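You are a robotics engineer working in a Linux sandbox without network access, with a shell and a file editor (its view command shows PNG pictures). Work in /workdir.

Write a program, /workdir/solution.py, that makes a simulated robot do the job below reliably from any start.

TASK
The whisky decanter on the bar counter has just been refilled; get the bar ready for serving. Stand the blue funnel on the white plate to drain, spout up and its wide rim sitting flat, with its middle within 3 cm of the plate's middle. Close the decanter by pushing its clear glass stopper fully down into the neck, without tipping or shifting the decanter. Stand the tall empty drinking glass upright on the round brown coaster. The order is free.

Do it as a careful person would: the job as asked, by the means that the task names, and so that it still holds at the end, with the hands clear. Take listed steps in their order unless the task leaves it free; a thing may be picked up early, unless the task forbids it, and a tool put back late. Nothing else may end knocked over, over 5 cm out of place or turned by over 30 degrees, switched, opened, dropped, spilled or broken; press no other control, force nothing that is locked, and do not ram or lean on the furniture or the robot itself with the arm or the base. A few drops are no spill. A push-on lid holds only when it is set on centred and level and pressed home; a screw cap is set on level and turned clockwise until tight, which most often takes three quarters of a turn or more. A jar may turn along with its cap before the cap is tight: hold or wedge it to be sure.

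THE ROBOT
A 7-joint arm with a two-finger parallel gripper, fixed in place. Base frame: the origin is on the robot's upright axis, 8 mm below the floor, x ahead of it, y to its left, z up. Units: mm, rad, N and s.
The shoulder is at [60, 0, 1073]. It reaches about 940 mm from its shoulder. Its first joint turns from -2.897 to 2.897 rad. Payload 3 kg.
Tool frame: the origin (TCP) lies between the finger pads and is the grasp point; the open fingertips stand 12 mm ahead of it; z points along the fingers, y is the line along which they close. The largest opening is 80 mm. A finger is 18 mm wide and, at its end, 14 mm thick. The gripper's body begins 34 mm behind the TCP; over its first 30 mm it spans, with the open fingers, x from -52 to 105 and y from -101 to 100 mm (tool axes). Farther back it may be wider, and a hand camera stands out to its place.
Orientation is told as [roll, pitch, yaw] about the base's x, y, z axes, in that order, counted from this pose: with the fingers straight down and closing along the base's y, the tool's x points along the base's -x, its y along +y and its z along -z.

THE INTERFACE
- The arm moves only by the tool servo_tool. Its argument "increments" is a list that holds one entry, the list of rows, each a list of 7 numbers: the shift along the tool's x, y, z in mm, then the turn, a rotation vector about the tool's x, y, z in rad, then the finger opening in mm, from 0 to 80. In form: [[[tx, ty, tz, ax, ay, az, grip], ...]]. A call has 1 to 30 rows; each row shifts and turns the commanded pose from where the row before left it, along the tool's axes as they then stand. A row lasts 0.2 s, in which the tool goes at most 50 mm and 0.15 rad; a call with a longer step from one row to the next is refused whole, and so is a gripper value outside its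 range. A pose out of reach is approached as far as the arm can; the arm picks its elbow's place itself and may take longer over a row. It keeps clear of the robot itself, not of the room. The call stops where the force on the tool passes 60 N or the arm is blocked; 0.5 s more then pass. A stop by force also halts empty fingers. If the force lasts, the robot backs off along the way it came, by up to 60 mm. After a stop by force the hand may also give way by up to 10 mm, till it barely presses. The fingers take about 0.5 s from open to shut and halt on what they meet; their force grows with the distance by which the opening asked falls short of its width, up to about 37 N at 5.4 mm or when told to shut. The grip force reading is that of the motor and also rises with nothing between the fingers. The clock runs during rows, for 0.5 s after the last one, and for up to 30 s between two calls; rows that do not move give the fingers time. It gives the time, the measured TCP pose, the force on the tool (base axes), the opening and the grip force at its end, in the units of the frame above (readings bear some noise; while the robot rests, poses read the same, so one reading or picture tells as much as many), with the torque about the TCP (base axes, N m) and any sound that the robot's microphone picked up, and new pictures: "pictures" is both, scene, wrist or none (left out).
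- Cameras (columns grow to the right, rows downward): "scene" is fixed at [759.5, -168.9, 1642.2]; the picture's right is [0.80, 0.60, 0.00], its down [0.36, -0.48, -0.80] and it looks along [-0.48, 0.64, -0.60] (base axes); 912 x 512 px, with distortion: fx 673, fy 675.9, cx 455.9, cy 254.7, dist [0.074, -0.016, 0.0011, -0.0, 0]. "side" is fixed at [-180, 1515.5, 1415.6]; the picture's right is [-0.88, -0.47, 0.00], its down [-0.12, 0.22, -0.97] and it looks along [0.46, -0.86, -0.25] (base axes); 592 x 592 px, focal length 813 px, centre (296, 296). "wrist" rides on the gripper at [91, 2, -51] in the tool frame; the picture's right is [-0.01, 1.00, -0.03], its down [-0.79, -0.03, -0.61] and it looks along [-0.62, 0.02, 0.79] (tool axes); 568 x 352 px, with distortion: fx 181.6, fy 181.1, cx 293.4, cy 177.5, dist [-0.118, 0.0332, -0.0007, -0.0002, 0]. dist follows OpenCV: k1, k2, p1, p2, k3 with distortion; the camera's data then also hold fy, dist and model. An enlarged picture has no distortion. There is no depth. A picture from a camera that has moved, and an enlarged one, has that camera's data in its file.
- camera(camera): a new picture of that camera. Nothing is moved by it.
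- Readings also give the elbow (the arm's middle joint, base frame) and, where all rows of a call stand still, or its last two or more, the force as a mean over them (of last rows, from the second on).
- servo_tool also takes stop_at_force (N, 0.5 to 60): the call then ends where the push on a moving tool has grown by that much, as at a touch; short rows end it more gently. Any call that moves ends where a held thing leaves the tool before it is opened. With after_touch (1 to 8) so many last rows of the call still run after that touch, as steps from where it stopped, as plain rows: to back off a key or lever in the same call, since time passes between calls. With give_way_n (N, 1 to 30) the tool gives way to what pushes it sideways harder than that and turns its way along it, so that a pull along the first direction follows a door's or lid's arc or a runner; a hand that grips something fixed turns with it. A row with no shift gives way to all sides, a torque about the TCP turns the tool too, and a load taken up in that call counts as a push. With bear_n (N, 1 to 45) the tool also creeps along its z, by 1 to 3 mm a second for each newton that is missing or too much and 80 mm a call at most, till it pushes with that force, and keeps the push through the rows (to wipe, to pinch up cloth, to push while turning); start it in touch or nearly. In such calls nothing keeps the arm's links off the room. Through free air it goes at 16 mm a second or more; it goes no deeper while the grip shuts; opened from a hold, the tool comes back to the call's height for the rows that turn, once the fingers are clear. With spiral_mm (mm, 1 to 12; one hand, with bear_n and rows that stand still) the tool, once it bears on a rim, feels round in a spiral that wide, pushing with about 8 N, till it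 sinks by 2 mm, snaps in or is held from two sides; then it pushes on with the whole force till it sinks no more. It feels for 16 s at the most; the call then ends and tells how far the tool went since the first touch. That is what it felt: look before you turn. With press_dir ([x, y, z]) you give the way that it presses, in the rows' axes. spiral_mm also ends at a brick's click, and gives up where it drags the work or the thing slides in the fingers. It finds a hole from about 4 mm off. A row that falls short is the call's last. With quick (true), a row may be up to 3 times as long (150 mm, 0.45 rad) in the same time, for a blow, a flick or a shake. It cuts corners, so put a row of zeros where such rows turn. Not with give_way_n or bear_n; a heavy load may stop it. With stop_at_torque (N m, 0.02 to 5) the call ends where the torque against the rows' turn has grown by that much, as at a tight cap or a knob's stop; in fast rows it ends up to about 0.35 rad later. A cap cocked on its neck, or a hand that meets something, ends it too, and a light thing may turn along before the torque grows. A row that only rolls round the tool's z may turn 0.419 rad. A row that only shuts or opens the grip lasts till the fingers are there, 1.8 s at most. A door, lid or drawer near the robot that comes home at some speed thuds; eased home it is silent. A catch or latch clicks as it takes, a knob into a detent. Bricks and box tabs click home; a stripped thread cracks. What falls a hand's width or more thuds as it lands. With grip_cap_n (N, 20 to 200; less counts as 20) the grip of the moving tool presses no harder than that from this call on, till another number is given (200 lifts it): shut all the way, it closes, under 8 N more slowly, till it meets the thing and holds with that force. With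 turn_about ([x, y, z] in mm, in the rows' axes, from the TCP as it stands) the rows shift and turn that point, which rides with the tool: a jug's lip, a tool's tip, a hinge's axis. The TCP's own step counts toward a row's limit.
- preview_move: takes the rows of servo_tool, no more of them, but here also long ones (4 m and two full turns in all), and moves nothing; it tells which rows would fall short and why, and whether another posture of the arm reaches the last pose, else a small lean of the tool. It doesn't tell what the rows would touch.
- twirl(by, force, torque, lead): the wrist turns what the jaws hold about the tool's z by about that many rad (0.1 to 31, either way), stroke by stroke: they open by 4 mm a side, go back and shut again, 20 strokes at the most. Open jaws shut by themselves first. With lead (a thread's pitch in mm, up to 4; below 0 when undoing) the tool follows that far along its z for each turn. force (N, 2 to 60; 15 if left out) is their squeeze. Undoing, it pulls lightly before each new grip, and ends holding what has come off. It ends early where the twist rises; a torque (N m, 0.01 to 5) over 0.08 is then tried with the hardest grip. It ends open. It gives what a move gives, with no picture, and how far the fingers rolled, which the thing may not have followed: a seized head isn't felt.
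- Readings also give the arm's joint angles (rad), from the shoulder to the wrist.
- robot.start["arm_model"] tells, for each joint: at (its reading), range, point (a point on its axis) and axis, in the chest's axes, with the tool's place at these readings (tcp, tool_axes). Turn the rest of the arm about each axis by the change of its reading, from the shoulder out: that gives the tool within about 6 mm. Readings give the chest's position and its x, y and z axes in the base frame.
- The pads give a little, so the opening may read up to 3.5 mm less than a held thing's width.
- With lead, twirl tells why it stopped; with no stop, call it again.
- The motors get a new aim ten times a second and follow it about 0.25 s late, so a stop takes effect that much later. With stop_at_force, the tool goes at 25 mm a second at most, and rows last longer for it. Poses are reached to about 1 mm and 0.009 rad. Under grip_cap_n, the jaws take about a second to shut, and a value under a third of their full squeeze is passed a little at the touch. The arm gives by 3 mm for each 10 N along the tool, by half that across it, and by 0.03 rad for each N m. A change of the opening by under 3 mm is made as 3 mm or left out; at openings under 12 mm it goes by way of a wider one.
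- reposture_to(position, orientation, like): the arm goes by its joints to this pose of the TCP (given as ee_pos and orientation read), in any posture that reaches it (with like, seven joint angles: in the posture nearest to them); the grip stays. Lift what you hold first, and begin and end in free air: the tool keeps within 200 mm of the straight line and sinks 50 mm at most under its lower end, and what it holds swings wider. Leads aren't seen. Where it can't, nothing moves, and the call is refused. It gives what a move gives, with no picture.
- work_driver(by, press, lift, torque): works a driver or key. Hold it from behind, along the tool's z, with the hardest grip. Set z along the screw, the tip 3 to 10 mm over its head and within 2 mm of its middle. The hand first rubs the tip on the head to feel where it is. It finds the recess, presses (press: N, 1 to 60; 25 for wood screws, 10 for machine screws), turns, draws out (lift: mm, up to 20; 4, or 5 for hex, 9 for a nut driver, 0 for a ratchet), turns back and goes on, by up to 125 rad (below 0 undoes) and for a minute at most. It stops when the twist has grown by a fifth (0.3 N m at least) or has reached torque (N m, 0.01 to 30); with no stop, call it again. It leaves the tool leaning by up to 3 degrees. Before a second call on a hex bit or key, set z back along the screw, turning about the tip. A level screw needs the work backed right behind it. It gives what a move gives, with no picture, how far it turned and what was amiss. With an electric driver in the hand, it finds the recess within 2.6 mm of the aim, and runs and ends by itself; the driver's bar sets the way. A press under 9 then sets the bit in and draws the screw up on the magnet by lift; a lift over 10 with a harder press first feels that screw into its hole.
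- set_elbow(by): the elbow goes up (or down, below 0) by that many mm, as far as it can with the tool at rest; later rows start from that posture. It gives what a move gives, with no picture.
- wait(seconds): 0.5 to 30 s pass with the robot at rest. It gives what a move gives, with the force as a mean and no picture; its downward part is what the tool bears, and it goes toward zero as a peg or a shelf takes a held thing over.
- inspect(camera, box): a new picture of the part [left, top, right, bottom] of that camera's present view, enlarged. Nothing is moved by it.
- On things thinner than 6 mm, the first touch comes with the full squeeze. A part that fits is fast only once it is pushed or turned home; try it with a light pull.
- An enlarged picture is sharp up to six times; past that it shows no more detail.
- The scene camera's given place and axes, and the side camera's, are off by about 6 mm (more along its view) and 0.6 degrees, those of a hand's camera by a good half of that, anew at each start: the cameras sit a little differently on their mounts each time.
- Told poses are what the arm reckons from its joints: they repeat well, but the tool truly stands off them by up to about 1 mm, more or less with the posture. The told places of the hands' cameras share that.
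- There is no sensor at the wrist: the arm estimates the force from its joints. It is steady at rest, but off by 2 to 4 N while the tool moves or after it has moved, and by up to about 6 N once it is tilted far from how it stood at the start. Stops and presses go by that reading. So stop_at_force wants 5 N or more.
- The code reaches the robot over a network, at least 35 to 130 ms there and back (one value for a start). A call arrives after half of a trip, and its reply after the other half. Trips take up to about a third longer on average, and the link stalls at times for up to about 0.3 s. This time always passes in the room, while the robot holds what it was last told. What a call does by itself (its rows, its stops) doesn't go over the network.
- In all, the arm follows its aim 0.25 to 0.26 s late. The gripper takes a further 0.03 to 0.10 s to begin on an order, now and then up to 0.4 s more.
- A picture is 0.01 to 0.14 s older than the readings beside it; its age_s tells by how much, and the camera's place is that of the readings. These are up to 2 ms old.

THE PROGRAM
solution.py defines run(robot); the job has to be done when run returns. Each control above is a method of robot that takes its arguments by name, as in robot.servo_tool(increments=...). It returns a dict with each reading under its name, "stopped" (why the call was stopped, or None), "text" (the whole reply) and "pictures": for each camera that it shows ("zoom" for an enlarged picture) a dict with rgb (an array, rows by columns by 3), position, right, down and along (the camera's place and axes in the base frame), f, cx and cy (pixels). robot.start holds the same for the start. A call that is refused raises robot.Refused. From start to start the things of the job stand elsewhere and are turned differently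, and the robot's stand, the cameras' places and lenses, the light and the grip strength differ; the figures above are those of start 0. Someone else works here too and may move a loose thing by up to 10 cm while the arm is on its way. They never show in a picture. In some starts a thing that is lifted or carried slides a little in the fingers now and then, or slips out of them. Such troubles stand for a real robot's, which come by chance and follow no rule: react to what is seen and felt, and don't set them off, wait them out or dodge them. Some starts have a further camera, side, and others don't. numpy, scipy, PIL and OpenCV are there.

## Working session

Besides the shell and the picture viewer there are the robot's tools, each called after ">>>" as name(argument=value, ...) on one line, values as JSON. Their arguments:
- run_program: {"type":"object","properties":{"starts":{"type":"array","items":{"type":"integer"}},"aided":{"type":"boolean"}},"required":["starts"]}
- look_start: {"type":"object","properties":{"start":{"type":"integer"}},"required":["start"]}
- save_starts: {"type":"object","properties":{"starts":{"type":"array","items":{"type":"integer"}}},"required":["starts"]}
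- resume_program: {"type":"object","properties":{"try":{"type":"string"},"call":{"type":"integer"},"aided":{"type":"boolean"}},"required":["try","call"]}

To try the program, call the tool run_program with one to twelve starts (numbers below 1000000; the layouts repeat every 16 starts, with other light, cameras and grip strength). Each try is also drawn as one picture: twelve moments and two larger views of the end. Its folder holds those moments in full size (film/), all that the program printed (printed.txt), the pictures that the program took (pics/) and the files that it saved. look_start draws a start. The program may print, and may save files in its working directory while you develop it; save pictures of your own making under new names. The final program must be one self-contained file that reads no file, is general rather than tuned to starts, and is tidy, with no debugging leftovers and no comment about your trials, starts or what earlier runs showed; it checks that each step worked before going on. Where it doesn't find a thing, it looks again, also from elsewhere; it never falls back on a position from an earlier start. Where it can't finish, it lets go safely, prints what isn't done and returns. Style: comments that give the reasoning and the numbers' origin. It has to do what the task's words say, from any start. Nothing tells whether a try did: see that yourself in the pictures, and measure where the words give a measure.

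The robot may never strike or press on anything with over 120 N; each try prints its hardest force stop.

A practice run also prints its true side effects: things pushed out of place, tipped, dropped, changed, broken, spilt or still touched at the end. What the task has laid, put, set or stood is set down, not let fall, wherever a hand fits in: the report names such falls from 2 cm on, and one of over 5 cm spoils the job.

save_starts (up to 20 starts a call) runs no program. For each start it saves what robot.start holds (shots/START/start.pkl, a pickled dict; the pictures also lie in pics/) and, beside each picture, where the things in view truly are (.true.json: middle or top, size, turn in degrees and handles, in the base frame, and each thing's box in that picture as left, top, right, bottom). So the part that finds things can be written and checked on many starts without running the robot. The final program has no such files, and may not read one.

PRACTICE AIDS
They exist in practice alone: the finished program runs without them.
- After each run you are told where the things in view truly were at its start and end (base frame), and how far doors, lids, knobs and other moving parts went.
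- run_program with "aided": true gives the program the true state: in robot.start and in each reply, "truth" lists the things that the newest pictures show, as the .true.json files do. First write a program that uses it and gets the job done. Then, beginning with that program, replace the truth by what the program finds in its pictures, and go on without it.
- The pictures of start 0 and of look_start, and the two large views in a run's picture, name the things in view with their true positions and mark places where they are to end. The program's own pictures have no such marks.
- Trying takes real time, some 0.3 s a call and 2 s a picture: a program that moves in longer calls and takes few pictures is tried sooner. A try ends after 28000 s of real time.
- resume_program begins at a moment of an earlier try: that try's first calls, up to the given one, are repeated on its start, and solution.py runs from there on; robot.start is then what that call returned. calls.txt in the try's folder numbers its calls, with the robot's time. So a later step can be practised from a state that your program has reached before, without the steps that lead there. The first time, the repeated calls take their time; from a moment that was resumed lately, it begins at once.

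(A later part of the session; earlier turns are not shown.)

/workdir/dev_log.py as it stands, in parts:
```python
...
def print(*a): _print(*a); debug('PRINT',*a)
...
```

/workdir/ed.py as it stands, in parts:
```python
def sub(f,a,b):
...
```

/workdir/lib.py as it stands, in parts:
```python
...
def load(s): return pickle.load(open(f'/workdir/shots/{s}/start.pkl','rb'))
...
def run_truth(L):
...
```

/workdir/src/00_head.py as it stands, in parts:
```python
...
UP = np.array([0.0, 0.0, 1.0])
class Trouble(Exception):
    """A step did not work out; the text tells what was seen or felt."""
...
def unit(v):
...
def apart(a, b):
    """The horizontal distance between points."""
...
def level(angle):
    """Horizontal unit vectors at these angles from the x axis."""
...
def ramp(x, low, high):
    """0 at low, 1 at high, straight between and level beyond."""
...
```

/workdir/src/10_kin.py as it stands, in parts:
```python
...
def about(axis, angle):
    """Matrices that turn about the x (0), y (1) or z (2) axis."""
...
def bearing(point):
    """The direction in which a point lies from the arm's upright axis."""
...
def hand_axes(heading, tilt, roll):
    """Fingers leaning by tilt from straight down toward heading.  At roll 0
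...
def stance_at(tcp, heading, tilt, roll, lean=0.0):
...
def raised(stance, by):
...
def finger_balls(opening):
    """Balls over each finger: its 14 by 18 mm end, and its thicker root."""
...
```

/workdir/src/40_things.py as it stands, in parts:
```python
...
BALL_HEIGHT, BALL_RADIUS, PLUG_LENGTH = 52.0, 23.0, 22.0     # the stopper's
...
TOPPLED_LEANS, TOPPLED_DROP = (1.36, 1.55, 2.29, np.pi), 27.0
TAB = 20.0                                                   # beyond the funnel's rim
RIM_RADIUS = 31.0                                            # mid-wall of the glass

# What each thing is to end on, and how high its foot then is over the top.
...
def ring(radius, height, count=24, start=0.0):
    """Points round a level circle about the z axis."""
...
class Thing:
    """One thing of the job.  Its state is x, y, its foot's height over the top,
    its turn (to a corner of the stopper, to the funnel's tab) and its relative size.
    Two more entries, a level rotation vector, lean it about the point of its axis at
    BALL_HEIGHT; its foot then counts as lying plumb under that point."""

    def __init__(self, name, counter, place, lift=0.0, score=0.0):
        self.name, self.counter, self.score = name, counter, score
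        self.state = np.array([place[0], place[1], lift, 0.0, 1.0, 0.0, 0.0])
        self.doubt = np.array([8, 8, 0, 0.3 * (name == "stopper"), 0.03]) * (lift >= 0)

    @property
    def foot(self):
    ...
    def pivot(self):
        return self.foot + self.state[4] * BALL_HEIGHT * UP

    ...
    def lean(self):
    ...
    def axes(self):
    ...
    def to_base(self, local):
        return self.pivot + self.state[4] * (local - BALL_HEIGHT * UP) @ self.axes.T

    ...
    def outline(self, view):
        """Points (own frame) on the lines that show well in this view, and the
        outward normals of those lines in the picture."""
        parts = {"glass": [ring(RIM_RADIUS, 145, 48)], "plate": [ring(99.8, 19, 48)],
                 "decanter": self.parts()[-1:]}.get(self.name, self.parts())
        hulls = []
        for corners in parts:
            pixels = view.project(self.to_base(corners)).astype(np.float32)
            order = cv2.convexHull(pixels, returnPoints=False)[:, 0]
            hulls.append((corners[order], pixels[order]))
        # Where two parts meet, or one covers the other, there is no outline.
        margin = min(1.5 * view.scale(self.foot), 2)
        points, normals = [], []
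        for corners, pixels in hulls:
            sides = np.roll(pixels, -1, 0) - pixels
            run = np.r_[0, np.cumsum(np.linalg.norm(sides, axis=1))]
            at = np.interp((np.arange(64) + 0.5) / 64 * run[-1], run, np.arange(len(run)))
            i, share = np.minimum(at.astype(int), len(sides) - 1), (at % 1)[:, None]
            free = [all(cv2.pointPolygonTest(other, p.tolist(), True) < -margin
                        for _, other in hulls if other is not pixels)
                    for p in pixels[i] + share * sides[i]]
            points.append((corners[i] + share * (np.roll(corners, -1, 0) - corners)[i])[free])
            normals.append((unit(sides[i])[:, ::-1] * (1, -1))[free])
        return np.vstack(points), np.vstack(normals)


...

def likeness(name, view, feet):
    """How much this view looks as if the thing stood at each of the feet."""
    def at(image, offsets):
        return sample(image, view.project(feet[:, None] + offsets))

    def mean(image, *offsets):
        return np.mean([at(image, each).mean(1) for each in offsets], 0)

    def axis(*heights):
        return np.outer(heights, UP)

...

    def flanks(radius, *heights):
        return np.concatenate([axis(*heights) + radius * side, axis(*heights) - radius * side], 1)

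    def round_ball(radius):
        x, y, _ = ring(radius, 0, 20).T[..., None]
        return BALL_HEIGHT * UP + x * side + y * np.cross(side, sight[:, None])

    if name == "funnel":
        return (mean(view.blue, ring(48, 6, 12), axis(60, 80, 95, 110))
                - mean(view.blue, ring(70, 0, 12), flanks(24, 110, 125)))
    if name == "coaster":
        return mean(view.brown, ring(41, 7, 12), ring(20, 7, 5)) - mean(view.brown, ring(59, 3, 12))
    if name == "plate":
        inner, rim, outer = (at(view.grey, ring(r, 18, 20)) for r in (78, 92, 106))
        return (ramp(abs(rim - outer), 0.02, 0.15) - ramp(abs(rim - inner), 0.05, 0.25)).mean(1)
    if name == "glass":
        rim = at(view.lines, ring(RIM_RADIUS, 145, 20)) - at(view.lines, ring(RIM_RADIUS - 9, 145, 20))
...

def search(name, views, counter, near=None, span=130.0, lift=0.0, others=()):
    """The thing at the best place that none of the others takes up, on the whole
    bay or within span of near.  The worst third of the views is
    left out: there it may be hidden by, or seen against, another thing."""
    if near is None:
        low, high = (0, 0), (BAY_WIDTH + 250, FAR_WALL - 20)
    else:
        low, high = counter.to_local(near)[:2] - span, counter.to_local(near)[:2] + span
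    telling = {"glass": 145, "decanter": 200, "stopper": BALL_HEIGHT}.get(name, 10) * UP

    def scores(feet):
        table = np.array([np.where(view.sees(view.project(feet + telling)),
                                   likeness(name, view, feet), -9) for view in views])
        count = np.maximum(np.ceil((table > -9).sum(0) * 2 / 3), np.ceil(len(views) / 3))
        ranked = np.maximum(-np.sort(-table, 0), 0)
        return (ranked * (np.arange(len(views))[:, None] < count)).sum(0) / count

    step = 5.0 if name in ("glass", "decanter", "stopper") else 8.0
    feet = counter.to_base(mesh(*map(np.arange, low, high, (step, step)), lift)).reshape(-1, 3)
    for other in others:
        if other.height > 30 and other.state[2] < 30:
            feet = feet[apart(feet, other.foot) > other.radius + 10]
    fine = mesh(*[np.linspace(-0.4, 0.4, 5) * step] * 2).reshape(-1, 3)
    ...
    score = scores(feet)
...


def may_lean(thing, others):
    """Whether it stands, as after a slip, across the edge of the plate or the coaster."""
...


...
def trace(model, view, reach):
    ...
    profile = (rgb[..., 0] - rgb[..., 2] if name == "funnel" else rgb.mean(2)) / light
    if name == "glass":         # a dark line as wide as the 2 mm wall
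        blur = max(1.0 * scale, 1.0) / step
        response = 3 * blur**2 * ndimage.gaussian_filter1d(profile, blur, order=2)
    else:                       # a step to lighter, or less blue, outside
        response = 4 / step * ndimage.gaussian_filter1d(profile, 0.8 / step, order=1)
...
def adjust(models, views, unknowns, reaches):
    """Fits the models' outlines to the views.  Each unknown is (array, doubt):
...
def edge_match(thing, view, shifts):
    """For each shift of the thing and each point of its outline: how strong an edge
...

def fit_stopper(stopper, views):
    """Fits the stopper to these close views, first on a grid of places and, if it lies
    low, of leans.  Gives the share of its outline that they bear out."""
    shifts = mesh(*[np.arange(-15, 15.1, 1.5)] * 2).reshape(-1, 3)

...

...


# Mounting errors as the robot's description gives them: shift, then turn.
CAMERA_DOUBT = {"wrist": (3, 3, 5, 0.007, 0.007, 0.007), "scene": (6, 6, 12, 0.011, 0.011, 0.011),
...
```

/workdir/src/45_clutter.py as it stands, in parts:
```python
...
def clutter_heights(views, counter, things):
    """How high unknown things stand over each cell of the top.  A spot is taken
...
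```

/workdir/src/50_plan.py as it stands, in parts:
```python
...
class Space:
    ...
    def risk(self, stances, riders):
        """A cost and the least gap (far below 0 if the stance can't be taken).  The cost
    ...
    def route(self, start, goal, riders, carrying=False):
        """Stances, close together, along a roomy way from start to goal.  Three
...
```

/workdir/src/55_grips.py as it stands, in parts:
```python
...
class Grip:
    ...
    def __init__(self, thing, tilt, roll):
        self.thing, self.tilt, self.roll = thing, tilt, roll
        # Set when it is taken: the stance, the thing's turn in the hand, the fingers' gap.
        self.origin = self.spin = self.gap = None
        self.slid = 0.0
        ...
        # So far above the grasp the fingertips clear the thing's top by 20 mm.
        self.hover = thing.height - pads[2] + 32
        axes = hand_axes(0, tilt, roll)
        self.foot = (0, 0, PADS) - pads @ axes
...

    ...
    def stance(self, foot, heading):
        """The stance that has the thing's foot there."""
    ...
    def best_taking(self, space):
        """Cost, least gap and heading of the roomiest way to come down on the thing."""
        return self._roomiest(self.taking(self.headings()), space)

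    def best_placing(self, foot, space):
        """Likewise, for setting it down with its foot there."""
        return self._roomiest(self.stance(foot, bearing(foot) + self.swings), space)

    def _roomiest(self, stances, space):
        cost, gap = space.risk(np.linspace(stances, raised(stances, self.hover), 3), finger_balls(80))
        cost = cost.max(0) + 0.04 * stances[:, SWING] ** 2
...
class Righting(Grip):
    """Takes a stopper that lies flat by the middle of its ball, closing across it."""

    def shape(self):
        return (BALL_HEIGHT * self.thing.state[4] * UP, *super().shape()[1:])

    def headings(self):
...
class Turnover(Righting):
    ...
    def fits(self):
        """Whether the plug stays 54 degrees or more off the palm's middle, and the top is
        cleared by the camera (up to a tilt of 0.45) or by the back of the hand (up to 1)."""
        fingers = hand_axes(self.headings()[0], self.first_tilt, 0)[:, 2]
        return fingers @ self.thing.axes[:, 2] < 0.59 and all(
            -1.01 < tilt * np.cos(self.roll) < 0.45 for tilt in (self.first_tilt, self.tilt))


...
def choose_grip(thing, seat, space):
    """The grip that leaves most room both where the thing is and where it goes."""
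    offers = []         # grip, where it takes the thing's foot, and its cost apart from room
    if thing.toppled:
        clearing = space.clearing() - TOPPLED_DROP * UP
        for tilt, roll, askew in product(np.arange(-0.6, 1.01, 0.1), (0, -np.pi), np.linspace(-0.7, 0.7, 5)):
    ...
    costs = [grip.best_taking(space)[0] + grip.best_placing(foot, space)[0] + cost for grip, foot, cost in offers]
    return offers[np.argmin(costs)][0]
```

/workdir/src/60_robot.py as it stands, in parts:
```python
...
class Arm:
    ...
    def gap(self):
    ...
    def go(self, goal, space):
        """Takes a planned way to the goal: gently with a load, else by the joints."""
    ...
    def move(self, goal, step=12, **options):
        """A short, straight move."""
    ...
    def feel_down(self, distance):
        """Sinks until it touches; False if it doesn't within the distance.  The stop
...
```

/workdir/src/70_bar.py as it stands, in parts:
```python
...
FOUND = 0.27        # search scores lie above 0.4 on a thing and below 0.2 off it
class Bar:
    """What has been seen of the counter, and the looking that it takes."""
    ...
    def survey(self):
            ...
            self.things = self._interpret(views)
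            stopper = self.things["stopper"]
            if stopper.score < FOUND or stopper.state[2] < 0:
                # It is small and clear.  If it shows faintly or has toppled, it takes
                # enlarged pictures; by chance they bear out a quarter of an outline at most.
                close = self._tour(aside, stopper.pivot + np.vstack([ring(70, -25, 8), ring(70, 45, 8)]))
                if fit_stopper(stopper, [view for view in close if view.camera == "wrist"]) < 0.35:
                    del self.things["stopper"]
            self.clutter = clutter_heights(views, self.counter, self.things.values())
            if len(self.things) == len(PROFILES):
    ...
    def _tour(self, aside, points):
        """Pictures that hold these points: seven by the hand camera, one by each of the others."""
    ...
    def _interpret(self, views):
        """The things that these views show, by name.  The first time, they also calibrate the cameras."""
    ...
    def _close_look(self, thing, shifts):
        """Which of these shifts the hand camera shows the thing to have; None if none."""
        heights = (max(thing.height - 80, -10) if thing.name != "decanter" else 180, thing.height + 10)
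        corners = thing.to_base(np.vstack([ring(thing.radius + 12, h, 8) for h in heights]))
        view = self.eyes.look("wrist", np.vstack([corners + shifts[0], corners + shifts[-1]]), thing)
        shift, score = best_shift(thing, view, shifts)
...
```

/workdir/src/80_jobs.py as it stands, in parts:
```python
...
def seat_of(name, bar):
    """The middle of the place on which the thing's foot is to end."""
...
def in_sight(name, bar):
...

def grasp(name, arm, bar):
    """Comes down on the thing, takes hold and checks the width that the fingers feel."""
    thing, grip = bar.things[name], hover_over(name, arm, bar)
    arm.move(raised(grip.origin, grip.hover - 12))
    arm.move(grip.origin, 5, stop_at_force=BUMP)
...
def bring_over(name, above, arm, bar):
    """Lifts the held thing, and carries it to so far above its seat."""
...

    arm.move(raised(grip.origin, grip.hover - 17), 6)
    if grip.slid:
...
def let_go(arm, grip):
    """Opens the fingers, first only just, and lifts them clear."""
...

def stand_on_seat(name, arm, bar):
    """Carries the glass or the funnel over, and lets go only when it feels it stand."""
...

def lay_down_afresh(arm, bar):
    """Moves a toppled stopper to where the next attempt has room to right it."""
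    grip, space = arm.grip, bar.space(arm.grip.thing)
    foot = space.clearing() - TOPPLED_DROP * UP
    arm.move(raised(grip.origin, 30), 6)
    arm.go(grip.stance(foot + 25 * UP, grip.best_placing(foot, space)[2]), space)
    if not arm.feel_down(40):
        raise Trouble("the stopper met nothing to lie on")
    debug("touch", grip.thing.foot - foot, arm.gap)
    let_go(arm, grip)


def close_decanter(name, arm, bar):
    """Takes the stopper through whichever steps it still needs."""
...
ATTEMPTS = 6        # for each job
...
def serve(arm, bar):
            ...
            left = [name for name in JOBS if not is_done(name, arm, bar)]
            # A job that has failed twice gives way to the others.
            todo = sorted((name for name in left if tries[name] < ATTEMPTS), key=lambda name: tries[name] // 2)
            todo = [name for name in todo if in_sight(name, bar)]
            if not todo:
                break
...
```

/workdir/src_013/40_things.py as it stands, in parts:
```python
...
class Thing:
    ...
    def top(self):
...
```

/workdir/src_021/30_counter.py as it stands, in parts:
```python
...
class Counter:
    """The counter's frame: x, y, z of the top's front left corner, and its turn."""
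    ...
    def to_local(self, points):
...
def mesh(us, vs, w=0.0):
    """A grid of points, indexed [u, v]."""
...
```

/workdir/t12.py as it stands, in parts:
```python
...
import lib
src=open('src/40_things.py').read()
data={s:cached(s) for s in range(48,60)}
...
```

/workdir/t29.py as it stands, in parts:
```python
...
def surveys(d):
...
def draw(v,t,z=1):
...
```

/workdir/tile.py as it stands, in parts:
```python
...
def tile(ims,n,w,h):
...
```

>>> run_program(starts=[48,50,51,55,57,60], aided=true)

```text
start 48: the program ran to its end; ended at 132 s after 82 calls; force stops 0; side effects: none; picture: runs/044_start48/film.png
truly, at the start (base frame, mm): funnel middle [325.0, 342.0, 985.0], turned -136.0 degrees; side plate middle [244.0, 553.0, 932.0], turned 112.0 degrees; crystal decanter middle [447.0, 209.0, 1026.0], turned -73.0 degrees; highball glass middle [479.0, 551.0, 995.0], turned -47.0 degrees; coaster middle [576.0, 670.0, 926.0], turned 151.0 degrees; whisky tumbler middle [418.0, 679.0, 1460.0], turned -40.0 degrees
truly, at the end (base frame, mm): funnel middle [325.0, 342.0, 985.0], turned -136.0 degrees; side plate middle [244.0, 553.0, 932.0], turned 112.0 degrees; crystal decanter middle [447.0, 209.0, 1026.0], turned -73.0 degrees; highball glass middle [536.0, 483.0, 995.0], turned -45.0 degrees; coaster middle [576.0, 670.0, 926.0], turned 151.0 degrees; decanter stopper middle [509.0, 356.0, 960.0], turned -11.0 degrees; whisky tumbler middle [567.0, 501.0, 1460.0], turned -47.0 degrees
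truly, parts that move: left bar cabinet drawer slides from 0 (shut) to 408 (open) mm: 0 at the start, 0 to 0 on the way, 0 at the end
[430. 311.  71.] 0 dir 6

start 50: the program ran to its end; ended at 123 s after 77 calls; force stops 0; side effects: tall glass tipped; cork was pushed out of place; picture: runs/044_start50/film.png
truly, at the start (base frame, mm): funnel middle [332.0, 454.0, 974.0], turned 65.0 degrees; side plate middle [204.0, 612.0, 922.0], turned -49.0 degrees; crystal decanter middle [443.0, 275.0, 1015.0], turned 89.0 degrees; highball glass middle [468.0, 569.0, 984.0], turned -58.0 degrees; coaster middle [391.0, 689.0, 915.0], turned -94.0 degrees
truly, at the end (base frame, mm): funnel middle [332.0, 454.0, 974.0], turned 65.0 degrees; side plate middle [204.0, 612.0, 922.0], turned -49.0 degrees; crystal decanter middle [443.0, 275.0, 1015.0], turned 89.0 degrees; highball glass middle [575.0, 528.0, 942.0], turned 81.0 degrees; coaster middle [391.0, 689.0, 915.0], turned -94.0 degrees; rooibos box middle [628.0, 337.0, 972.0], turned -166.0 degrees; decanter stopper middle [554.0, 425.0, 950.0], turned -49.0 degrees; wine cork middle [639.0, 454.0, 923.0], turned -5.0 degrees
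truly, parts that move: left bar cabinet drawer slides from 0 (shut) to 408 (open) mm: 0 at the start, 0 to 0 on the way, 0 at the end
[454. 329.  31.] 89 dir 57

start 51: the program ran to its end; ended at 118 s after 77 calls; force stops 0; side effects: none; picture: runs/044_start51/film.png
truly, at the start (base frame, mm): funnel middle [410.0, 299.0, 976.0], turned -24.0 degrees; side plate middle [237.0, 559.0, 923.0], turned 32.0 degrees; crystal decanter middle [498.0, 171.0, 1017.0], turned -140.0 degrees; highball glass middle [487.0, 546.0, 986.0], turned 135.0 degrees; coaster middle [344.0, 742.0, 917.0], turned -161.0 degrees
truly, at the end (base frame, mm): funnel middle [410.0, 299.0, 976.0], turned -24.0 degrees; side plate middle [237.0, 559.0, 923.0], turned 32.0 degrees; crystal decanter middle [498.0, 171.0, 1017.0], turned -140.0 degrees; highball glass middle [438.0, 622.0, 986.0], turned 141.0 degrees; coaster middle [344.0, 742.0, 917.0], turned -161.0 degrees; whisky tumbler middle [527.0, 588.0, 1451.0], turned -56.0 degrees
truly, parts that move: left bar cabinet drawer slides from 0 (shut) to 408 (open) mm: 0 at the start, 0 to 0 on the way, 0 at the end
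[234. 296.  72.] 0 dir 173

start 55: the program ran to its end; ended at 114 s after 78 calls; force stops 0; side effects: none; picture: runs/044_start55/film.png
truly, at the start (base frame, mm): funnel middle [424.0, 349.0, 968.0], turned -130.0 degrees; side plate middle [257.0, 519.0, 915.0], turned 101.0 degrees; crystal decanter middle [523.0, 220.0, 1009.0], turned -138.0 degrees; highball glass middle [471.0, 554.0, 978.0], turned 37.0 degrees; coaster middle [391.0, 790.0, 909.0], turned 167.0 degrees; whisky tumbler middle [662.0, 420.0, 1443.0], turned -42.0 degrees
truly, at the end (base frame, mm): funnel middle [424.0, 349.0, 968.0], turned -130.0 degrees; side plate middle [257.0, 519.0, 915.0], turned 101.0 degrees; crystal decanter middle [523.0, 220.0, 1009.0], turned -138.0 degrees; highball glass middle [548.0, 609.0, 978.0], turned 41.0 degrees; coaster middle [391.0, 790.0, 909.0], turned 167.0 degrees
truly, parts that move: left bar cabinet drawer slides from 0 (shut) to 408 (open) mm: 0 at the start, 0 to 0 on the way, 0 at the end
[332. 379.  73.] 0 dir 80

start 57: the program ran to its end; ended at 118 s after 83 calls; force stops 0; side effects: none; picture: runs/044_start57/film.png
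truly, at the start (base frame, mm): funnel middle [501.0, 88.0, 971.0], turned -162.0 degrees; side plate middle [457.0, 367.0, 919.0], turned 137.0 degrees; crystal decanter middle [635.0, -28.0, 1012.0], turned -170.0 degrees; highball glass middle [698.0, 228.0, 981.0], turned -176.0 degrees; coaster middle [657.0, 557.0, 912.0], turned 17.0 degrees; whisky tumbler middle [788.0, 181.0, 1446.0], turned -49.0 degrees
truly, at the end (base frame, mm): funnel middle [501.0, 88.0, 971.0], turned -162.0 degrees; side plate middle [457.0, 367.0, 919.0], turned 137.0 degrees; crystal decanter middle [635.0, -28.0, 1012.0], turned -170.0 degrees; highball glass middle [755.0, 306.0, 981.0], turned -175.0 degrees; coaster middle [657.0, 557.0, 912.0], turned 17.0 degrees
truly, parts that move: left bar cabinet drawer slides from 0 (shut) to 408 (open) mm: 0 at the start, 0 to 0 on the way, 0 at the end
[316. 396.  74.] 0 dir 103

start 60: the program ran to its end; ended at 116 s after 76 calls; force stops 0; side effects: none; picture: runs/044_start60/film.png
truly, at the start (base frame, mm): funnel middle [514.0, 135.0, 985.0], turned 114.0 degrees; side plate middle [587.0, 384.0, 933.0], turned -146.0 degrees; crystal decanter middle [533.0, -53.0, 1027.0], turned 65.0 degrees; highball glass middle [740.0, 183.0, 996.0], turned 86.0 degrees; coaster middle [864.0, 290.0, 926.0], turned -170.0 degrees
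truly, at the end (base frame, mm): funnel middle [514.0, 135.0, 985.0], turned 114.0 degrees; side plate middle [587.0, 384.0, 933.0], turned -146.0 degrees; crystal decanter middle [533.0, -53.0, 1027.0], turned 65.0 degrees; highball glass middle [831.0, 184.0, 996.0], turned 89.0 degrees; coaster middle [864.0, 290.0, 926.0], turned -170.0 degrees; whisky tumbler middle [783.0, 313.0, 1460.0], turned -80.0 degrees
truly, parts that move: left bar cabinet drawer slides from 0 (shut) to 408 (open) mm: 0 at the start, 0 to 0 on the way, 0 at the end
[333. 393.  73.] 0 dir 94
```

```bash
cd /workdir && cp final_031.py solution.py
```

```text
(no output)
```

```bash
cd /workdir && cp -r src src_031 && python3 - <<'EOF'
from ed import sub
sub('40_things.py','''RIM_RADIUS = 31.0                                            # mid-wall of the glass
''','''RIM_RADIUS, BASE_RADIUS = 31.0, 27.5                         # mid-wall of the glass
# On its side, the glass leans by a right angle less its taper, and its pivot lies so much lower.
GLASS_LEAN, GLASS_DROP = 1.547, 22.0
''')
sub('40_things.py','''        parts = {"glass": [ring(RIM_RADIUS, 145, 48)], "plate": [ring(99.8, 19, 48)],
                 "decanter": self.parts()[-1:]}.get(self.name, self.parts())
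''','''        ends = [ring(RIM_RADIUS, 145, 48), ring(BASE_RADIUS, 1, 48)]
        parts = {"glass": [np.vstack(ends) if self.toppled else ends[0]], "plate": [ring(99.8, 19, 48)],
                 "decanter": self.parts()[-1:]}.get(self.name, self.parts())
''')
sub('40_things.py','''def likeness(name, view, feet):
    """How much this view looks as if the thing stood at each of the feet."""
''','''def likeness(name, view, feet, lying=None):
    """How much this view looks as if the thing stood at each of the feet, or as if
    the glass lay there along the direction lying."""
''')
sub('40_things.py','''    if name == "funnel":
        return (mean(view.blue, ring(48, 6, 12)''','''    if lying is not None:       # both walls show, with plain ground beside them
        spine = BALL_HEIGHT * UP + np.outer((-58, -20, 20, 58), lying)
        aside = unit(np.cross(sight, lying))[:, None]
        walls = [ramp(at(view.lines, spine + r * aside), 0, 0.4).mean(1) for r in (-29.5, 29.5)]
        return np.min(walls, 0) - mean(view.lines, spine[::3] + 40 * aside, spine[::3] - 40 * aside)
    if name == "funnel":
        return (mean(view.blue, ring(48, 6, 12)''')
sub('40_things.py','def search(name, views, counter, near=None, span=130.0, lift=0.0, others=()):','def search(name, views, counter, near=None, span=130.0, lift=0.0, others=(), lying=None):')
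sub('40_things.py','likeness(name, view, feet), -9)','likeness(name, view, feet, lying), -9)')
EOF
cat > t54.py <<'EOF'
from t29 import *
def setup(d):
    for e,b,Z,V,L in surveys(d): break
    Z=[v for v in V if v.zoomed][-18:];wide,close=Z[:9],Z[9:]
    b.things=b._interpret(wide);T=run_truth(L)['highball glass']
    return b,wide,close,T
if __name__=='__main__':
  for d in sys.argv[1:]:
    b,wide,close,T=setup(d);print(d,list(b.things),T['centre'],T['tilt']);t0=time.process_time()
    F=[search('glass',wide,b.counter,lift=-GLASS_DROP,others=[t for t in b.things.values() if t.name!='glass'],lying=l) for l in ring(1,0,48)[:24]]
    print(time.process_time()-t0)
    print(' '.join('%d:%.2f(%d)'%(k*7.5,f.score,apart(f.foot,np.array(T['centre']))) for k,f in enumerate(F)))
    cv2.imwrite('v/a.png',tile([v.rgb[...,::-1] for v in close if v.camera=='wrist'][1:],3,400,250))
EOF
python3 t54.py 044_start51 044_start57 043_start52 044_start50
```

```text
044_start51 ['coaster', 'plate', 'funnel', 'glass', 'decanter', 'stopper'] [438.0, 622.0, 986.0] 0
4.820470779000001
0:0.18(439) 7:0.19(554) 15:0.18(659) 22:0.21(570) 30:0.22(527) 37:0.22(580) 45:0.22(537) 52:0.21(543) 60:0.22(565) 67:0.24(494) 75:0.23(682) 82:0.23(514) 90:0.22(569) 97:0.21(570) 105:0.19(133) 112:0.19(105) 120:0.25(668) 127:0.21(199) 135:0.22(480) 142:0.17(478) 150:0.18(553) 157:0.21(526) 165:0.21(381) 172:0.20(297)
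044_start57 ['coaster', 'plate', 'funnel', 'glass', 'decanter', 'stopper'] [755.0, 306.0, 981.0] 0
5.442390478000004
0:0.30(644) 7:0.27(646) 15:0.24(623) 22:0.26(577) 30:0.26(632) 37:0.27(546) 45:0.28(434) 52:0.29(457) 60:0.30(585) 67:0.26(635) 75:0.30(656) 82:0.27(553) 90:0.32(615) 97:0.26(544) 105:0.26(574) 112:0.29(553) 120:0.26(673) 127:0.28(561) 135:0.25(654) 142:0.26(660) 150:0.29(658) 157:0.30(498) 165:0.27(553) 172:0.32(672)
043_start52 ['coaster', 'plate', 'funnel', 'decanter', 'stopper'] [456.0, 610.0, 941.0] 89
5.335818553999999
0:0.32(550) 7:0.33(527) 15:0.33(609) 22:0.32(541) 30:0.29(571) 37:0.30(576) 45:0.33(510) 52:0.27(537) 60:0.27(485) 67:0.32(507) 75:0.36(518) 82:0.26(574) 90:0.28(517) 97:0.30(519) 105:0.37(554) 112:0.36(451) 120:0.38(516) 127:0.32(116) 135:0.33(518) 142:0.29(23) 150:0.37(436) 157:0.46(36) 165:0.85(9) 172:0.48(42)
044_start50 ['coaster', 'plate', 'funnel', 'decanter', 'stopper'] [575.0, 528.0, 942.0] 89
5.604744711000002
0:0.47(23) 7:0.42(203) 15:0.41(197) 22:0.44(191) 30:0.41(196) 37:0.45(195) 45:0.40(188) 52:0.41(183) 60:0.44(198) 67:0.42(171) 75:0.42(183) 82:0.42(187) 90:0.48(201) 97:0.45(196) 105:0.44(209) 112:0.41(211) 120:0.35(205) 127:0.41(171) 135:0.48(175) 142:0.42(171) 150:0.44(195) 157:0.42(177) 165:0.42(207) 172:0.77(10)
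```

View /workdir/v/a.png

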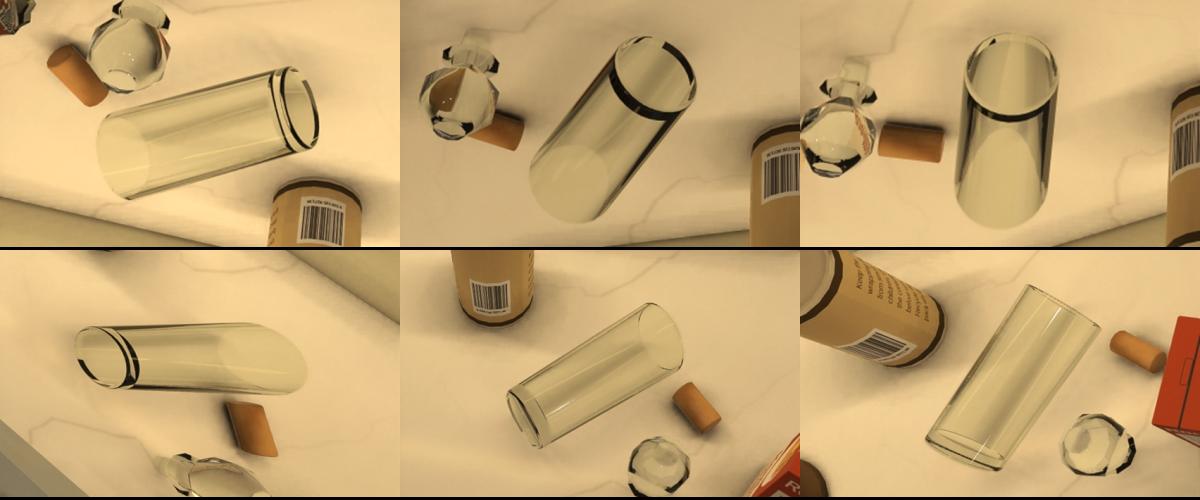

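```bash
cd /workdir && python3 - <<'EOF'
from ed import sub
f='40_things.py'
sub(f,'''RIM_RADIUS, BASE_RADIUS = 31.0, 27.5                         # mid-wall of the glass
# On its side, the glass leans by a right angle less its taper, and its pivot lies so much lower.
GLASS_LEAN, GLASS_DROP = 1.547, 22.0
''','''RIM_RADIUS = 31.0                                            # mid-wall of the glass
# A toppled glass leans by a right angle less its taper, and its middle lies so much lower.
GLASS_MIDDLE, GLASS_LEAN, GLASS_DROP = 72.5, 1.547, 42.0
''')
sub(f,'''        ends = [ring(RIM_RADIUS, 145, 48), ring(BASE_RADIUS, 1, 48)]
        parts = {"glass": [np.vstack(ends) if self.toppled else ends[0]], "plate": [ring(99.8, 19, 48)],
                 "decanter": self.parts()[-1:]}.get(self.name, self.parts())
''','''        parts = self.parts()
        if not self.toppled:
            parts = {"glass": [ring(RIM_RADIUS, 145, 48)], "plate": [ring(99.8, 19, 48)],
                     "decanter": parts[-1:]}.get(self.name, parts)
''')
sub(f,'''    Two more entries, a level rotation vector, lean it about the point of its axis at
    BALL_HEIGHT; its foot then counts as lying plumb under that point."""''','''    Two more entries, a level rotation vector, lean it about a pivot on its axis;
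    its foot then counts as lying plumb under that pivot."""''')
sub(f,'''        self.doubt = np.array([8, 8, 0''','''        self.pivot_height = GLASS_MIDDLE if name == "glass" else BALL_HEIGHT
        self.doubt = np.array([8, 8, 0''')
sub(f,'return self.foot + self.state[4] * BALL_HEIGHT * UP','return self.foot + self.state[4] * self.pivot_height * UP')
sub(f,'(local - BALL_HEIGHT * UP)','(local - self.pivot_height * UP)')
sub(f,'spine = BALL_HEIGHT * UP + np.outer','spine = GLASS_MIDDLE * UP + np.outer')
sub(f,'''        aside = unit(np.cross(sight, lying))[:, None]
''','''        aside = unit(np.cross(feet + GLASS_MIDDLE * UP - view.place, lying))[:, None]
''')
sub(f,'''    if lying is not None:       # both walls show, with plain ground beside them''','''    if lying is not None:       # both walls show, with plain ground beside and between them''')
sub(f,'''        return np.min(walls, 0) - mean(view.lines, spine[::3] + 40 * aside, spine[::3] - 40 * aside)
''','''        return (np.min(walls, 0) - mean(view.lines, spine[::3] + 40 * aside, spine[::3] - 40 * aside)
                - 0.5 * mean(view.solid, spine[1:3]))
''')
sub(f,'''    if name == "glass":         # a dark line as wide as the 2 mm wall
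''','''    if name == "glass" and not model.toppled:       # a dark line as wide as the 2 mm wall
''')
sub(f,'''    else:                       # a step to lighter, or less blue, outside''','''    else:                                           # a step to lighter, or less blue, outside''')
s=open('src/'+f).read()
a,b=s.index('def fit_stopper'),s.index('# Mounting errors')
s=s[:a]+'''def fit_closely(thing, views):
    """Fits the stopper or a toppled glass to these close views, first on a grid of places
    and, if it lies low, of leans.  Gives the share of its outline that they bear out."""
    shifts = mesh(*[np.arange(-21, 21.1, 1.5)] * 2).reshape(-1, 3)

    def match(lean):
        thing.state[5:] = lean
        matches = [edge_match(thing, view, shifts) for view in views]
        return sum((strength * (along - 0.27)).sum(1) for strength, along, _ in matches)   # 0.27 is chance

    if thing.name == "glass":       # the search tells its line, but not which end is its mouth
        leans = np.vstack([way * about(2, np.linspace(-0.08, 0.08, 9)) @ thing.lean for way in (1, -1)])
    elif thing.state[2] < 0:
        leans = np.vstack([ring(lean, 0, 36) for lean in TOPPLED_LEANS])
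    else:
        leans = np.zeros((1, 3))
    scores = np.array([match(lean[:2]) for lean in leans])
    thing.state[5:] = leans[scores.max(1).argmax(), :2]
    thing.state[:3] += shifts[scores.max(0).argmax()]
    debug("lay", thing.name, thing.state[5:], scores.max(), scores[:9].max(), scores[-9:].max())
    return adjust([thing], views, [(thing.state, (3, 3, 1, 0.3, 0.02, 0.1, 0.1))], (3, 2, 2))[0]


'''+s[b:]
s=s.replace('''def may_lean(''','''def search_toppled_glass(views, counter, others):
    """The best match for the glass lying on its side, tried every 4 degrees round."""
    finds = []
    for lying in ring(1, 0, 90)[:45]:
        finds.append(search("glass", views, counter, lift=-GLASS_DROP, others=others, lying=lying))
        finds[-1].state[5:] = GLASS_LEAN * np.cross(UP, lying)[:2]
    return max(finds, key=lambda found: found.score)


def may_lean(''')
open('src/'+f,'w').write(s)

f='70_bar.py'
sub(f,'''            stopper = self.things["stopper"]
            if stopper.score < FOUND or stopper.state[2] < 0:
                # It is small and clear.  If it shows faintly or has toppled, it takes
                # enlarged pictures; by chance they bear out a quarter of an outline at most.
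                close = self._tour(aside, stopper.pivot + np.vstack([ring(70, -25, 8), ring(70, 45, 8)]))
                if fit_stopper(stopper, [view for view in close if view.camera == "wrist"]) < 0.35:
                    del self.things["stopper"]
''','''            if "glass" not in self.things:
                self.things["glass"] = search_toppled_glass(views, self.counter, self.things.values())
            for thing in (self.things["glass"], self.things["stopper"]):
                if thing.score < FOUND or thing.state[2] < 0:
                    # A clear thing that shows faintly or has toppled takes enlarged
                    # pictures; by chance they bear out a quarter of an outline at most.
                    around = np.vstack([ring(thing.height / 2 + 32, h, 8) for h in (-25, 45)])
                    close = self._tour(aside, thing.pivot + around)
                    if fit_closely(thing, [view for view in close if view.camera == "wrist"]) < 0.35:
                        del self.things[thing.name]
''')
sub(f,'''        heights = (max(thing.height - 80, -10) if thing.name != "decanter" else 180, thing.height + 10)
        corners = thing.to_base(np.vstack([ring(thing.radius + 12, h, 8) for h in heights]))
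''','''        low = -10 if thing.toppled else 180 if thing.name == "decanter" else max(thing.height - 80, -10)
        corners = thing.to_base(np.vstack([ring(thing.radius + 12, h, 8) for h in (low, thing.height + 10)]))
''')

f='55_grips.py'
sub(f,'''        # Set when it is taken: the stance, the thing's turn in the hand, the fingers' gap.
''','''        self.goal = None        # where it is to take the thing's foot
        # Set when it is taken: the stance, the thing's turn in the hand, the fingers' gap.
''')
sub(f,'''        self.hover = thing.height - pads[2] + 32
''','''        self.hover = (thing.radius if thing.toppled else thing.height - pads[2]) + 32
        self.lift = self.hover - 17     # the load rises straight by so much before it travels
''')
sub(f,'''    """Takes a stopper that lies flat by the middle of its ball, closing across it."""

    def shape(self):
        return (BALL_HEIGHT * self.thing.state[4] * UP, *super().shape()[1:])
''','''    """Closes across a thing that lies flat: on the stopper's ball, or by the glass's rim."""

    def __init__(self, thing, tilt, roll):
        super().__init__(thing, tilt, roll)
        if thing.name == "glass":       # its base has to swing down under the hand
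            self.lift = thing.height - 20

    def shape(self):
        pads, width, balls = super().shape()
        return pads if self.thing.name == "glass" else self.thing.pivot - self.thing.foot, width, balls
''')
sub(f,'''        """Whether the plug stays 54 degrees or more off the palm's middle, and the top is
        cleared by the camera (up to a tilt of 0.45) or by the back of the hand (up to 1)."""
        fingers = hand_axes(self.headings()[0], self.first_tilt, 0)[:, 2]
        return fingers @ self.thing.axes[:, 2] < 0.59 and all(
            -1.01 < tilt * np.cos(self.roll) < 0.45 for tilt in (self.first_tilt, self.tilt))
''','''        """Whether the plug stays 54 degrees or more off the palm's middle, and the hand off the top."""
        fingers = hand_axes(self.headings()[0], self.first_tilt, 0)[:, 2]
        return fingers @ self.thing.axes[:, 2] < 0.59 and all(
            clears_top(tilt, self.roll) for tilt in (self.first_tilt, self.tilt))


class Shifting(Righting):
    """Takes a toppled glass 15 mm from its base, only to lay it where it can be righted."""

    def __init__(self, thing, tilt, swing):
        self.swings = np.array([swing])
        super().__init__(thing, tilt, -np.pi)

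    def shape(self):
        return (np.array([15 - GLASS_MIDDLE, 0, GLASS_MIDDLE]) * self.thing.state[4], 58.0,
                [(x, 0, GLASS_MIDDLE, 33) for x in (-52, -17, 17, 52)])

    def taking(self, heading):
        return self.stance(self.thing.foot, heading)


def clears_top(tilt, roll):
    """At a lying thing the camera clears the top up to a tilt of 0.45, the back of the hand up to 1."""
    return -1.01 < tilt * np.cos(roll) < 0.45


def berth_for(glass, space):
    """The foot and the swing with which a lying glass has room for a hand at either end."""
    cells = mesh(np.arange(100, 640, 20), np.arange(110, 380, 20), -GLASS_DROP)
    feet, swings = space.counter.to_base(cells).reshape(-1, 1, 3), np.linspace(-1.2, 1.2, 13)
    headings, laying = bearing(feet) + swings, Shifting(glass, 0.3, 0)
    at_rim = stance_at(feet + GLASS_MIDDLE * UP + 55 * level(headings), headings, 1.2 - GLASS_LEAN, -np.pi)
    cost = (space.risk(laying.stance(feet, headings), finger_balls(80) + list(laying.balls))[0]
            + space.risk(np.array([at_rim, raised(at_rim, laying.lift)]), finger_balls(80))[0].sum(0))
    spot, swing = np.unravel_index(cost.argmin(), cost.shape)
    return feet[spot, 0], swings[swing]
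''')
sub(f,'np.linspace(stances, raised(stances, self.hover), 3), finger_balls(80))','np.linspace(stances, raised(stances, up), 3), finger_balls(80))')
sub(f,'def _roomiest(self, stances, space):','def _roomiest(self, stances, up, space):')
sub(f,'self._roomiest(self.taking(self.headings()), space)','self._roomiest(self.taking(self.headings()), max(self.hover, self.lift), space)')
sub(f,'bearing(foot) + self.swings), space)','bearing(foot) + self.swings), self.hover, space)')
sub(f,'''    if thing.toppled:
        clearing''','''    if thing.toppled and thing.name == "glass":
        berth, swing = berth_for(thing, space)
        offers = [(Shifting(thing, tilt, swing), berth, 2.5) for tilt in np.arange(0.1, 0.91, 0.1)]
        for tilt, roll in product(np.arange(0.6, 1.26, 0.05), (-np.pi, 0)):
            if clears_top(tilt - GLASS_LEAN, roll):
                offers.append((Righting(thing, tilt, roll), seat, 0))
    elif thing.toppled:
        clearing''')
sub(f,'''    return offers[np.argmin(costs)][0]
''','''    grip, grip.goal, _ = offers[np.argmin(costs)]
    return grip
''')

f='80_jobs.py'
s=open('src/'+f).read()
a,b=s.index('def lay_down_afresh'),s.index('def close_decanter')
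print(s[a:b]);s=s[:a]+s[b:]
s=s.replace('def stand_on_seat(','''def lay_down_afresh(arm, bar):
    """Moves a toppled thing to where the next attempt has room to right it."""
    grip, space = arm.grip, bar.space(arm.grip.thing)
    heading = grip.best_placing(grip.goal, space)[2]
    arm.move(raised(grip.origin, 30), 6)
    arm.go(grip.stance(grip.goal + 25 * UP, heading), space)
    if not arm.feel_down(40):
        raise Trouble(f"the {grip.thing.name} met nothing to lie on")
    let_go(arm, grip)
    grip.thing.state[5:] = np.pi / 2 * np.cross(UP, level(heading))[:2]     # about so it lies now


def stand_on_seat(''')
open('src/'+f,'w').write(s)
sub(f,'''    grasp(name, arm, bar)
    bring_over(name, above''','''    grasp(name, arm, bar)
    if isinstance(arm.grip, Shifting):
        return lay_down_afresh(arm, bar)
    bring_over(name, above''')
sub(f,'raised(grip.origin, grip.hover - 17)','raised(grip.origin, grip.lift)')
sub(f,'''            # A job that has failed twice gives way to the others.
            todo = sorted((name for name in left if tries[name] < ATTEMPTS), key=lambda name: tries[name] // 2)
            todo = [name for name in todo if in_sight(name, bar)]
''','''            # A job that has failed twice gives way to the others.  So does a toppled thing: it needs room.
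            todo = [name for name in left if tries[name] < ATTEMPTS and in_sight(name, bar)]
            todo.sort(key=lambda name: (tries[name] // 2, bar.things[name].toppled))
''')
EOF
cat > t55.py <<'EOF'
from t54 import *
def debug(*a): print(' ',*a)
lib.debug=lambda *a: a[0]=='lay' and print('  ',*a)
ims=[]
for d in sys.argv[1:]:
    b,wide,close,T=setup(d);b.things.pop('glass',None);t0=time.process_time()
    g=search_toppled_glass(wide,b.counter,b.things.values());W=[v for v in close if v.camera=='wrist']
    print(d,'score %.2f'%g.score,g.pivot-T['centre'],'cpu %.0f'%(time.process_time()-t0))
    if T['tilt']<80: continue
    print('   share',fit_closely(g,W),g.pivot-T['centre'],g.state[4:],np.linalg.norm(g.lean))
    ims+=[draw(v,g) for v in W[1::2]];b.things['glass']=g
    b.clutter=clutter_heights(wide,b.counter,b.things.values());pickle.dump((b.counter.state,b.clutter,{n:t.state for n,t in b.things.items()}),open(f'cache/lay_{d}.pkl','wb'))
cv2.imwrite('v/a.png',tile(ims,3,330,330))
EOF
python3 t55.py 044_start57 043_start52 044_start50
```

```text
def lay_down_afresh(arm, bar):
    """Moves a toppled stopper to where the next attempt has room to right it."""
    grip, space = arm.grip, bar.space(arm.grip.thing)
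    foot = space.clearing() - TOPPLED_DROP * UP
    arm.move(raised(grip.origin, 30), 6)
    arm.go(grip.stance(foot + 25 * UP, grip.best_placing(foot, space)[2]), space)
    if not arm.feel_down(40):
        raise Trouble("the stopper met nothing to lie on")
    debug("touch", grip.thing.foot - foot, arm.gap)
    let_go(arm, grip)



044_start57 score 0.23 [  6.07  78.99 -43.77] cpu 10
043_start52 score 0.86 [-0.12  1.16 -0.65] cpu 11
   lay glass [0.38 1.5 ] 189.27482906978815 135.89824215981193 189.27482906978815
   share 0.8616071428571429 [ 0.66  0.06 -0.74] [1.   0.38 1.5 ] 1.5511612308967675
044_start50 score 0.73 [23.53 -1.91 -0.81] cpu 10
   lay glass [0.17 1.54] 184.2515661768741 132.29570248569513 184.2515661768741
   share 0.7700892857142857 [ 2.27 -0.56 -0.31] [1.01 0.16 1.56] 1.5690367177519462
```

View /workdir/v/a.png

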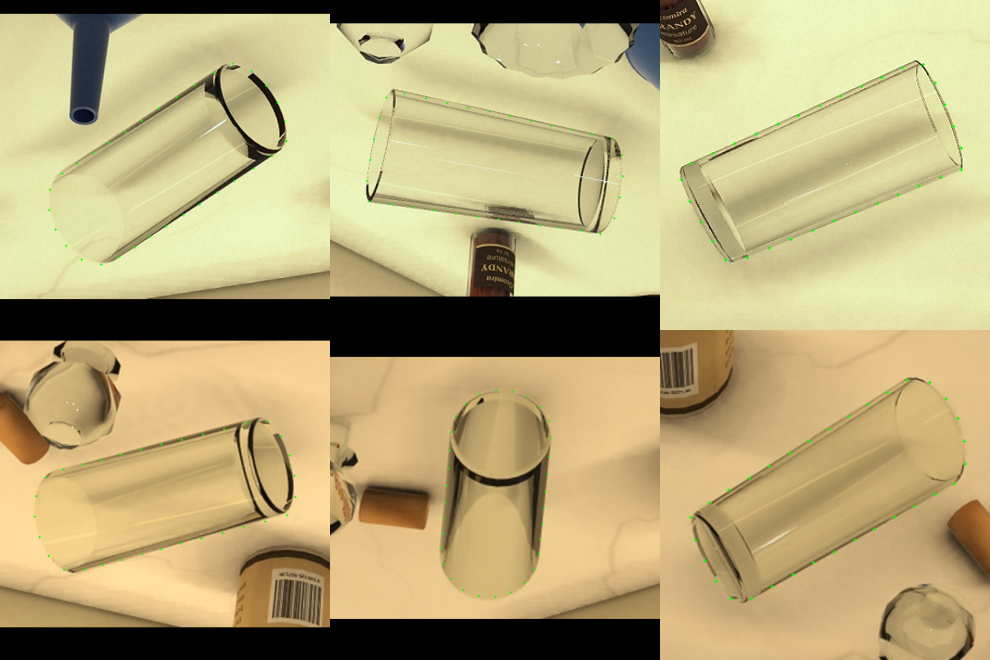

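```bash
cd /workdir && python3 - <<'EOF'
from ed import sub
f='40_things.py'
sub(f,'np.arange(-21, 21.1, 1.5)','np.arange(-15, 15.1, 1.5)')
sub(f,'''    if thing.name == "glass":       # the search tells its line, but not which end is its mouth
''','''    if thing.name == "glass":       # the search tells its line, hardly its ends, and not which is the mouth
        shifts = shifts * (0.5, 2.4, 0) @ [unit(thing.lean), thing.axes[:, 2], UP]
''')
EOF
python3 t55.py 043_start52 044_start50; cat > t56.py <<'EOF'
from t29 import *
ims=[]
for d in sys.argv[1:]:
    cs,cl,ts=pickle.load(open(f'cache/lay_{d}.pkl','rb'));b=Bar.__new__(Bar);b.counter=C=Counter(cs);b.clutter=cl;b.things={}
    for n,st in ts.items(): b.things[n]=Thing(n,C,st);b.things[n].state[:]=st
    for n in('funnel','stopper'): b.things[n].state[:3]+=seat_of(n,b)-b.things[n].foot
    t=b.things['glass'];im=cv2.applyColorMap(cv2.resize((cl.T.clip(0,255)).astype(np.uint8),None,fx=4,fy=4,interpolation=0),cv2.COLORMAP_HOT)
    px=lambda p:((C.to_local(p)[...,:2]+124)/2).astype(np.int32)
    for o in b.things.values(): cv2.polylines(im,[cv2.convexHull(px(o.to_base(np.vstack(o.parts()))))],1,(255,200,0))
    cv2.line(im,(62,327),(380,327),(255,255,255));cv2.line(im,(62,62),(397,62),(255,255,255))
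    for k in range(3):
        sp=b.space(t);g=choose_grip(t,seat_of('glass',b),sp);c,gap,h=g.best_taking(sp);c2,gap2,h2=g.best_placing(g.goal,sp)
        print(d,type(g).__name__,'tilt %.2f roll %.1f take %.1f/%.0f place %.1f/%.0f'%(g.tilt,g.roll,c,gap,c2,gap2),C.to_local(g.goal).round(),g.taking(h)[3:],'hover gap %.0f'%b.space().risk(raised(g.taking(h),g.hover),finger_balls(80))[1])
        R=finger_balls(62)+list(g.balls)
        try:
            p=sp.route(raised(g.taking(h),30 if isinstance(g,Shifting) else g.lift),g.stance(g.goal+30*UP,h2),R,True);print('   route gap %.0f, top %.0f'%(sp.risk(p,R)[1].min(),p[:,2].max()-C.height))
        except Trouble as e: print('  ',e)
        if not isinstance(g,Shifting): break
        t.state[:3]+=g.goal-t.foot;t.state[5:]=GLASS_LEAN*np.cross(UP,level(h2))[:2]
        cv2.polylines(im,[cv2.convexHull(px(t.to_base(np.vstack(t.parts()))))],1,(0,255,0))
    ims.append(im[::-1])
cv2.imwrite('v/a.png',np.hstack(ims))
EOF
python3 t56.py 043_start52 044_start50
```

```text
043_start52 score 0.86 [-0.12  1.16 -0.65] cpu 11
   lay glass [0.38 1.5 ] 189.52776443146888 128.69477841974296 189.52776443146888
   share 0.7410714285714286 [ 0.53 -0.2  -0.53] [1.01 0.38 1.5 ] 1.5501695495224375
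044_start50 score 0.73 [23.53 -1.91 -0.81] cpu 11
   lay glass [0.17 1.54] 182.62703670261516 121.0453587976149 182.62703670261516
   share 0.7678571428571429 [ 2.17 -0.54 -0.13] [1.01 0.16 1.56] 1.563805668197494
043_start52 Shifting tilt 0.60 roll -3.1 take 0.4/25 place 0.3/35 [380. 110. -42.] [-1.32  0.    0.6  -3.14] hover gap 39
   route gap 42, top 63
043_start52 Righting tilt 0.95 roll 0.0 take 1.7/4 place 0.1/41 [ 66. 427.   7.] [-1.1  0.  -0.6  0. ] hover gap 39
   route gap 4, top 169
044_start50 Shifting tilt 0.60 roll -3.1 take 0.4/22 place 0.2/35 [340. 110. -42.] [-0.97  0.    0.6  -3.14] hover gap 36
   route gap 27, top 97
044_start50 Righting tilt 0.80 roll 0.0 take 1.7/3 place 0.0/47 [213. 295.   7.] [ 0.   -0.   -0.75 -0.  ] hover gap 39
   route gap 1, top 168
```

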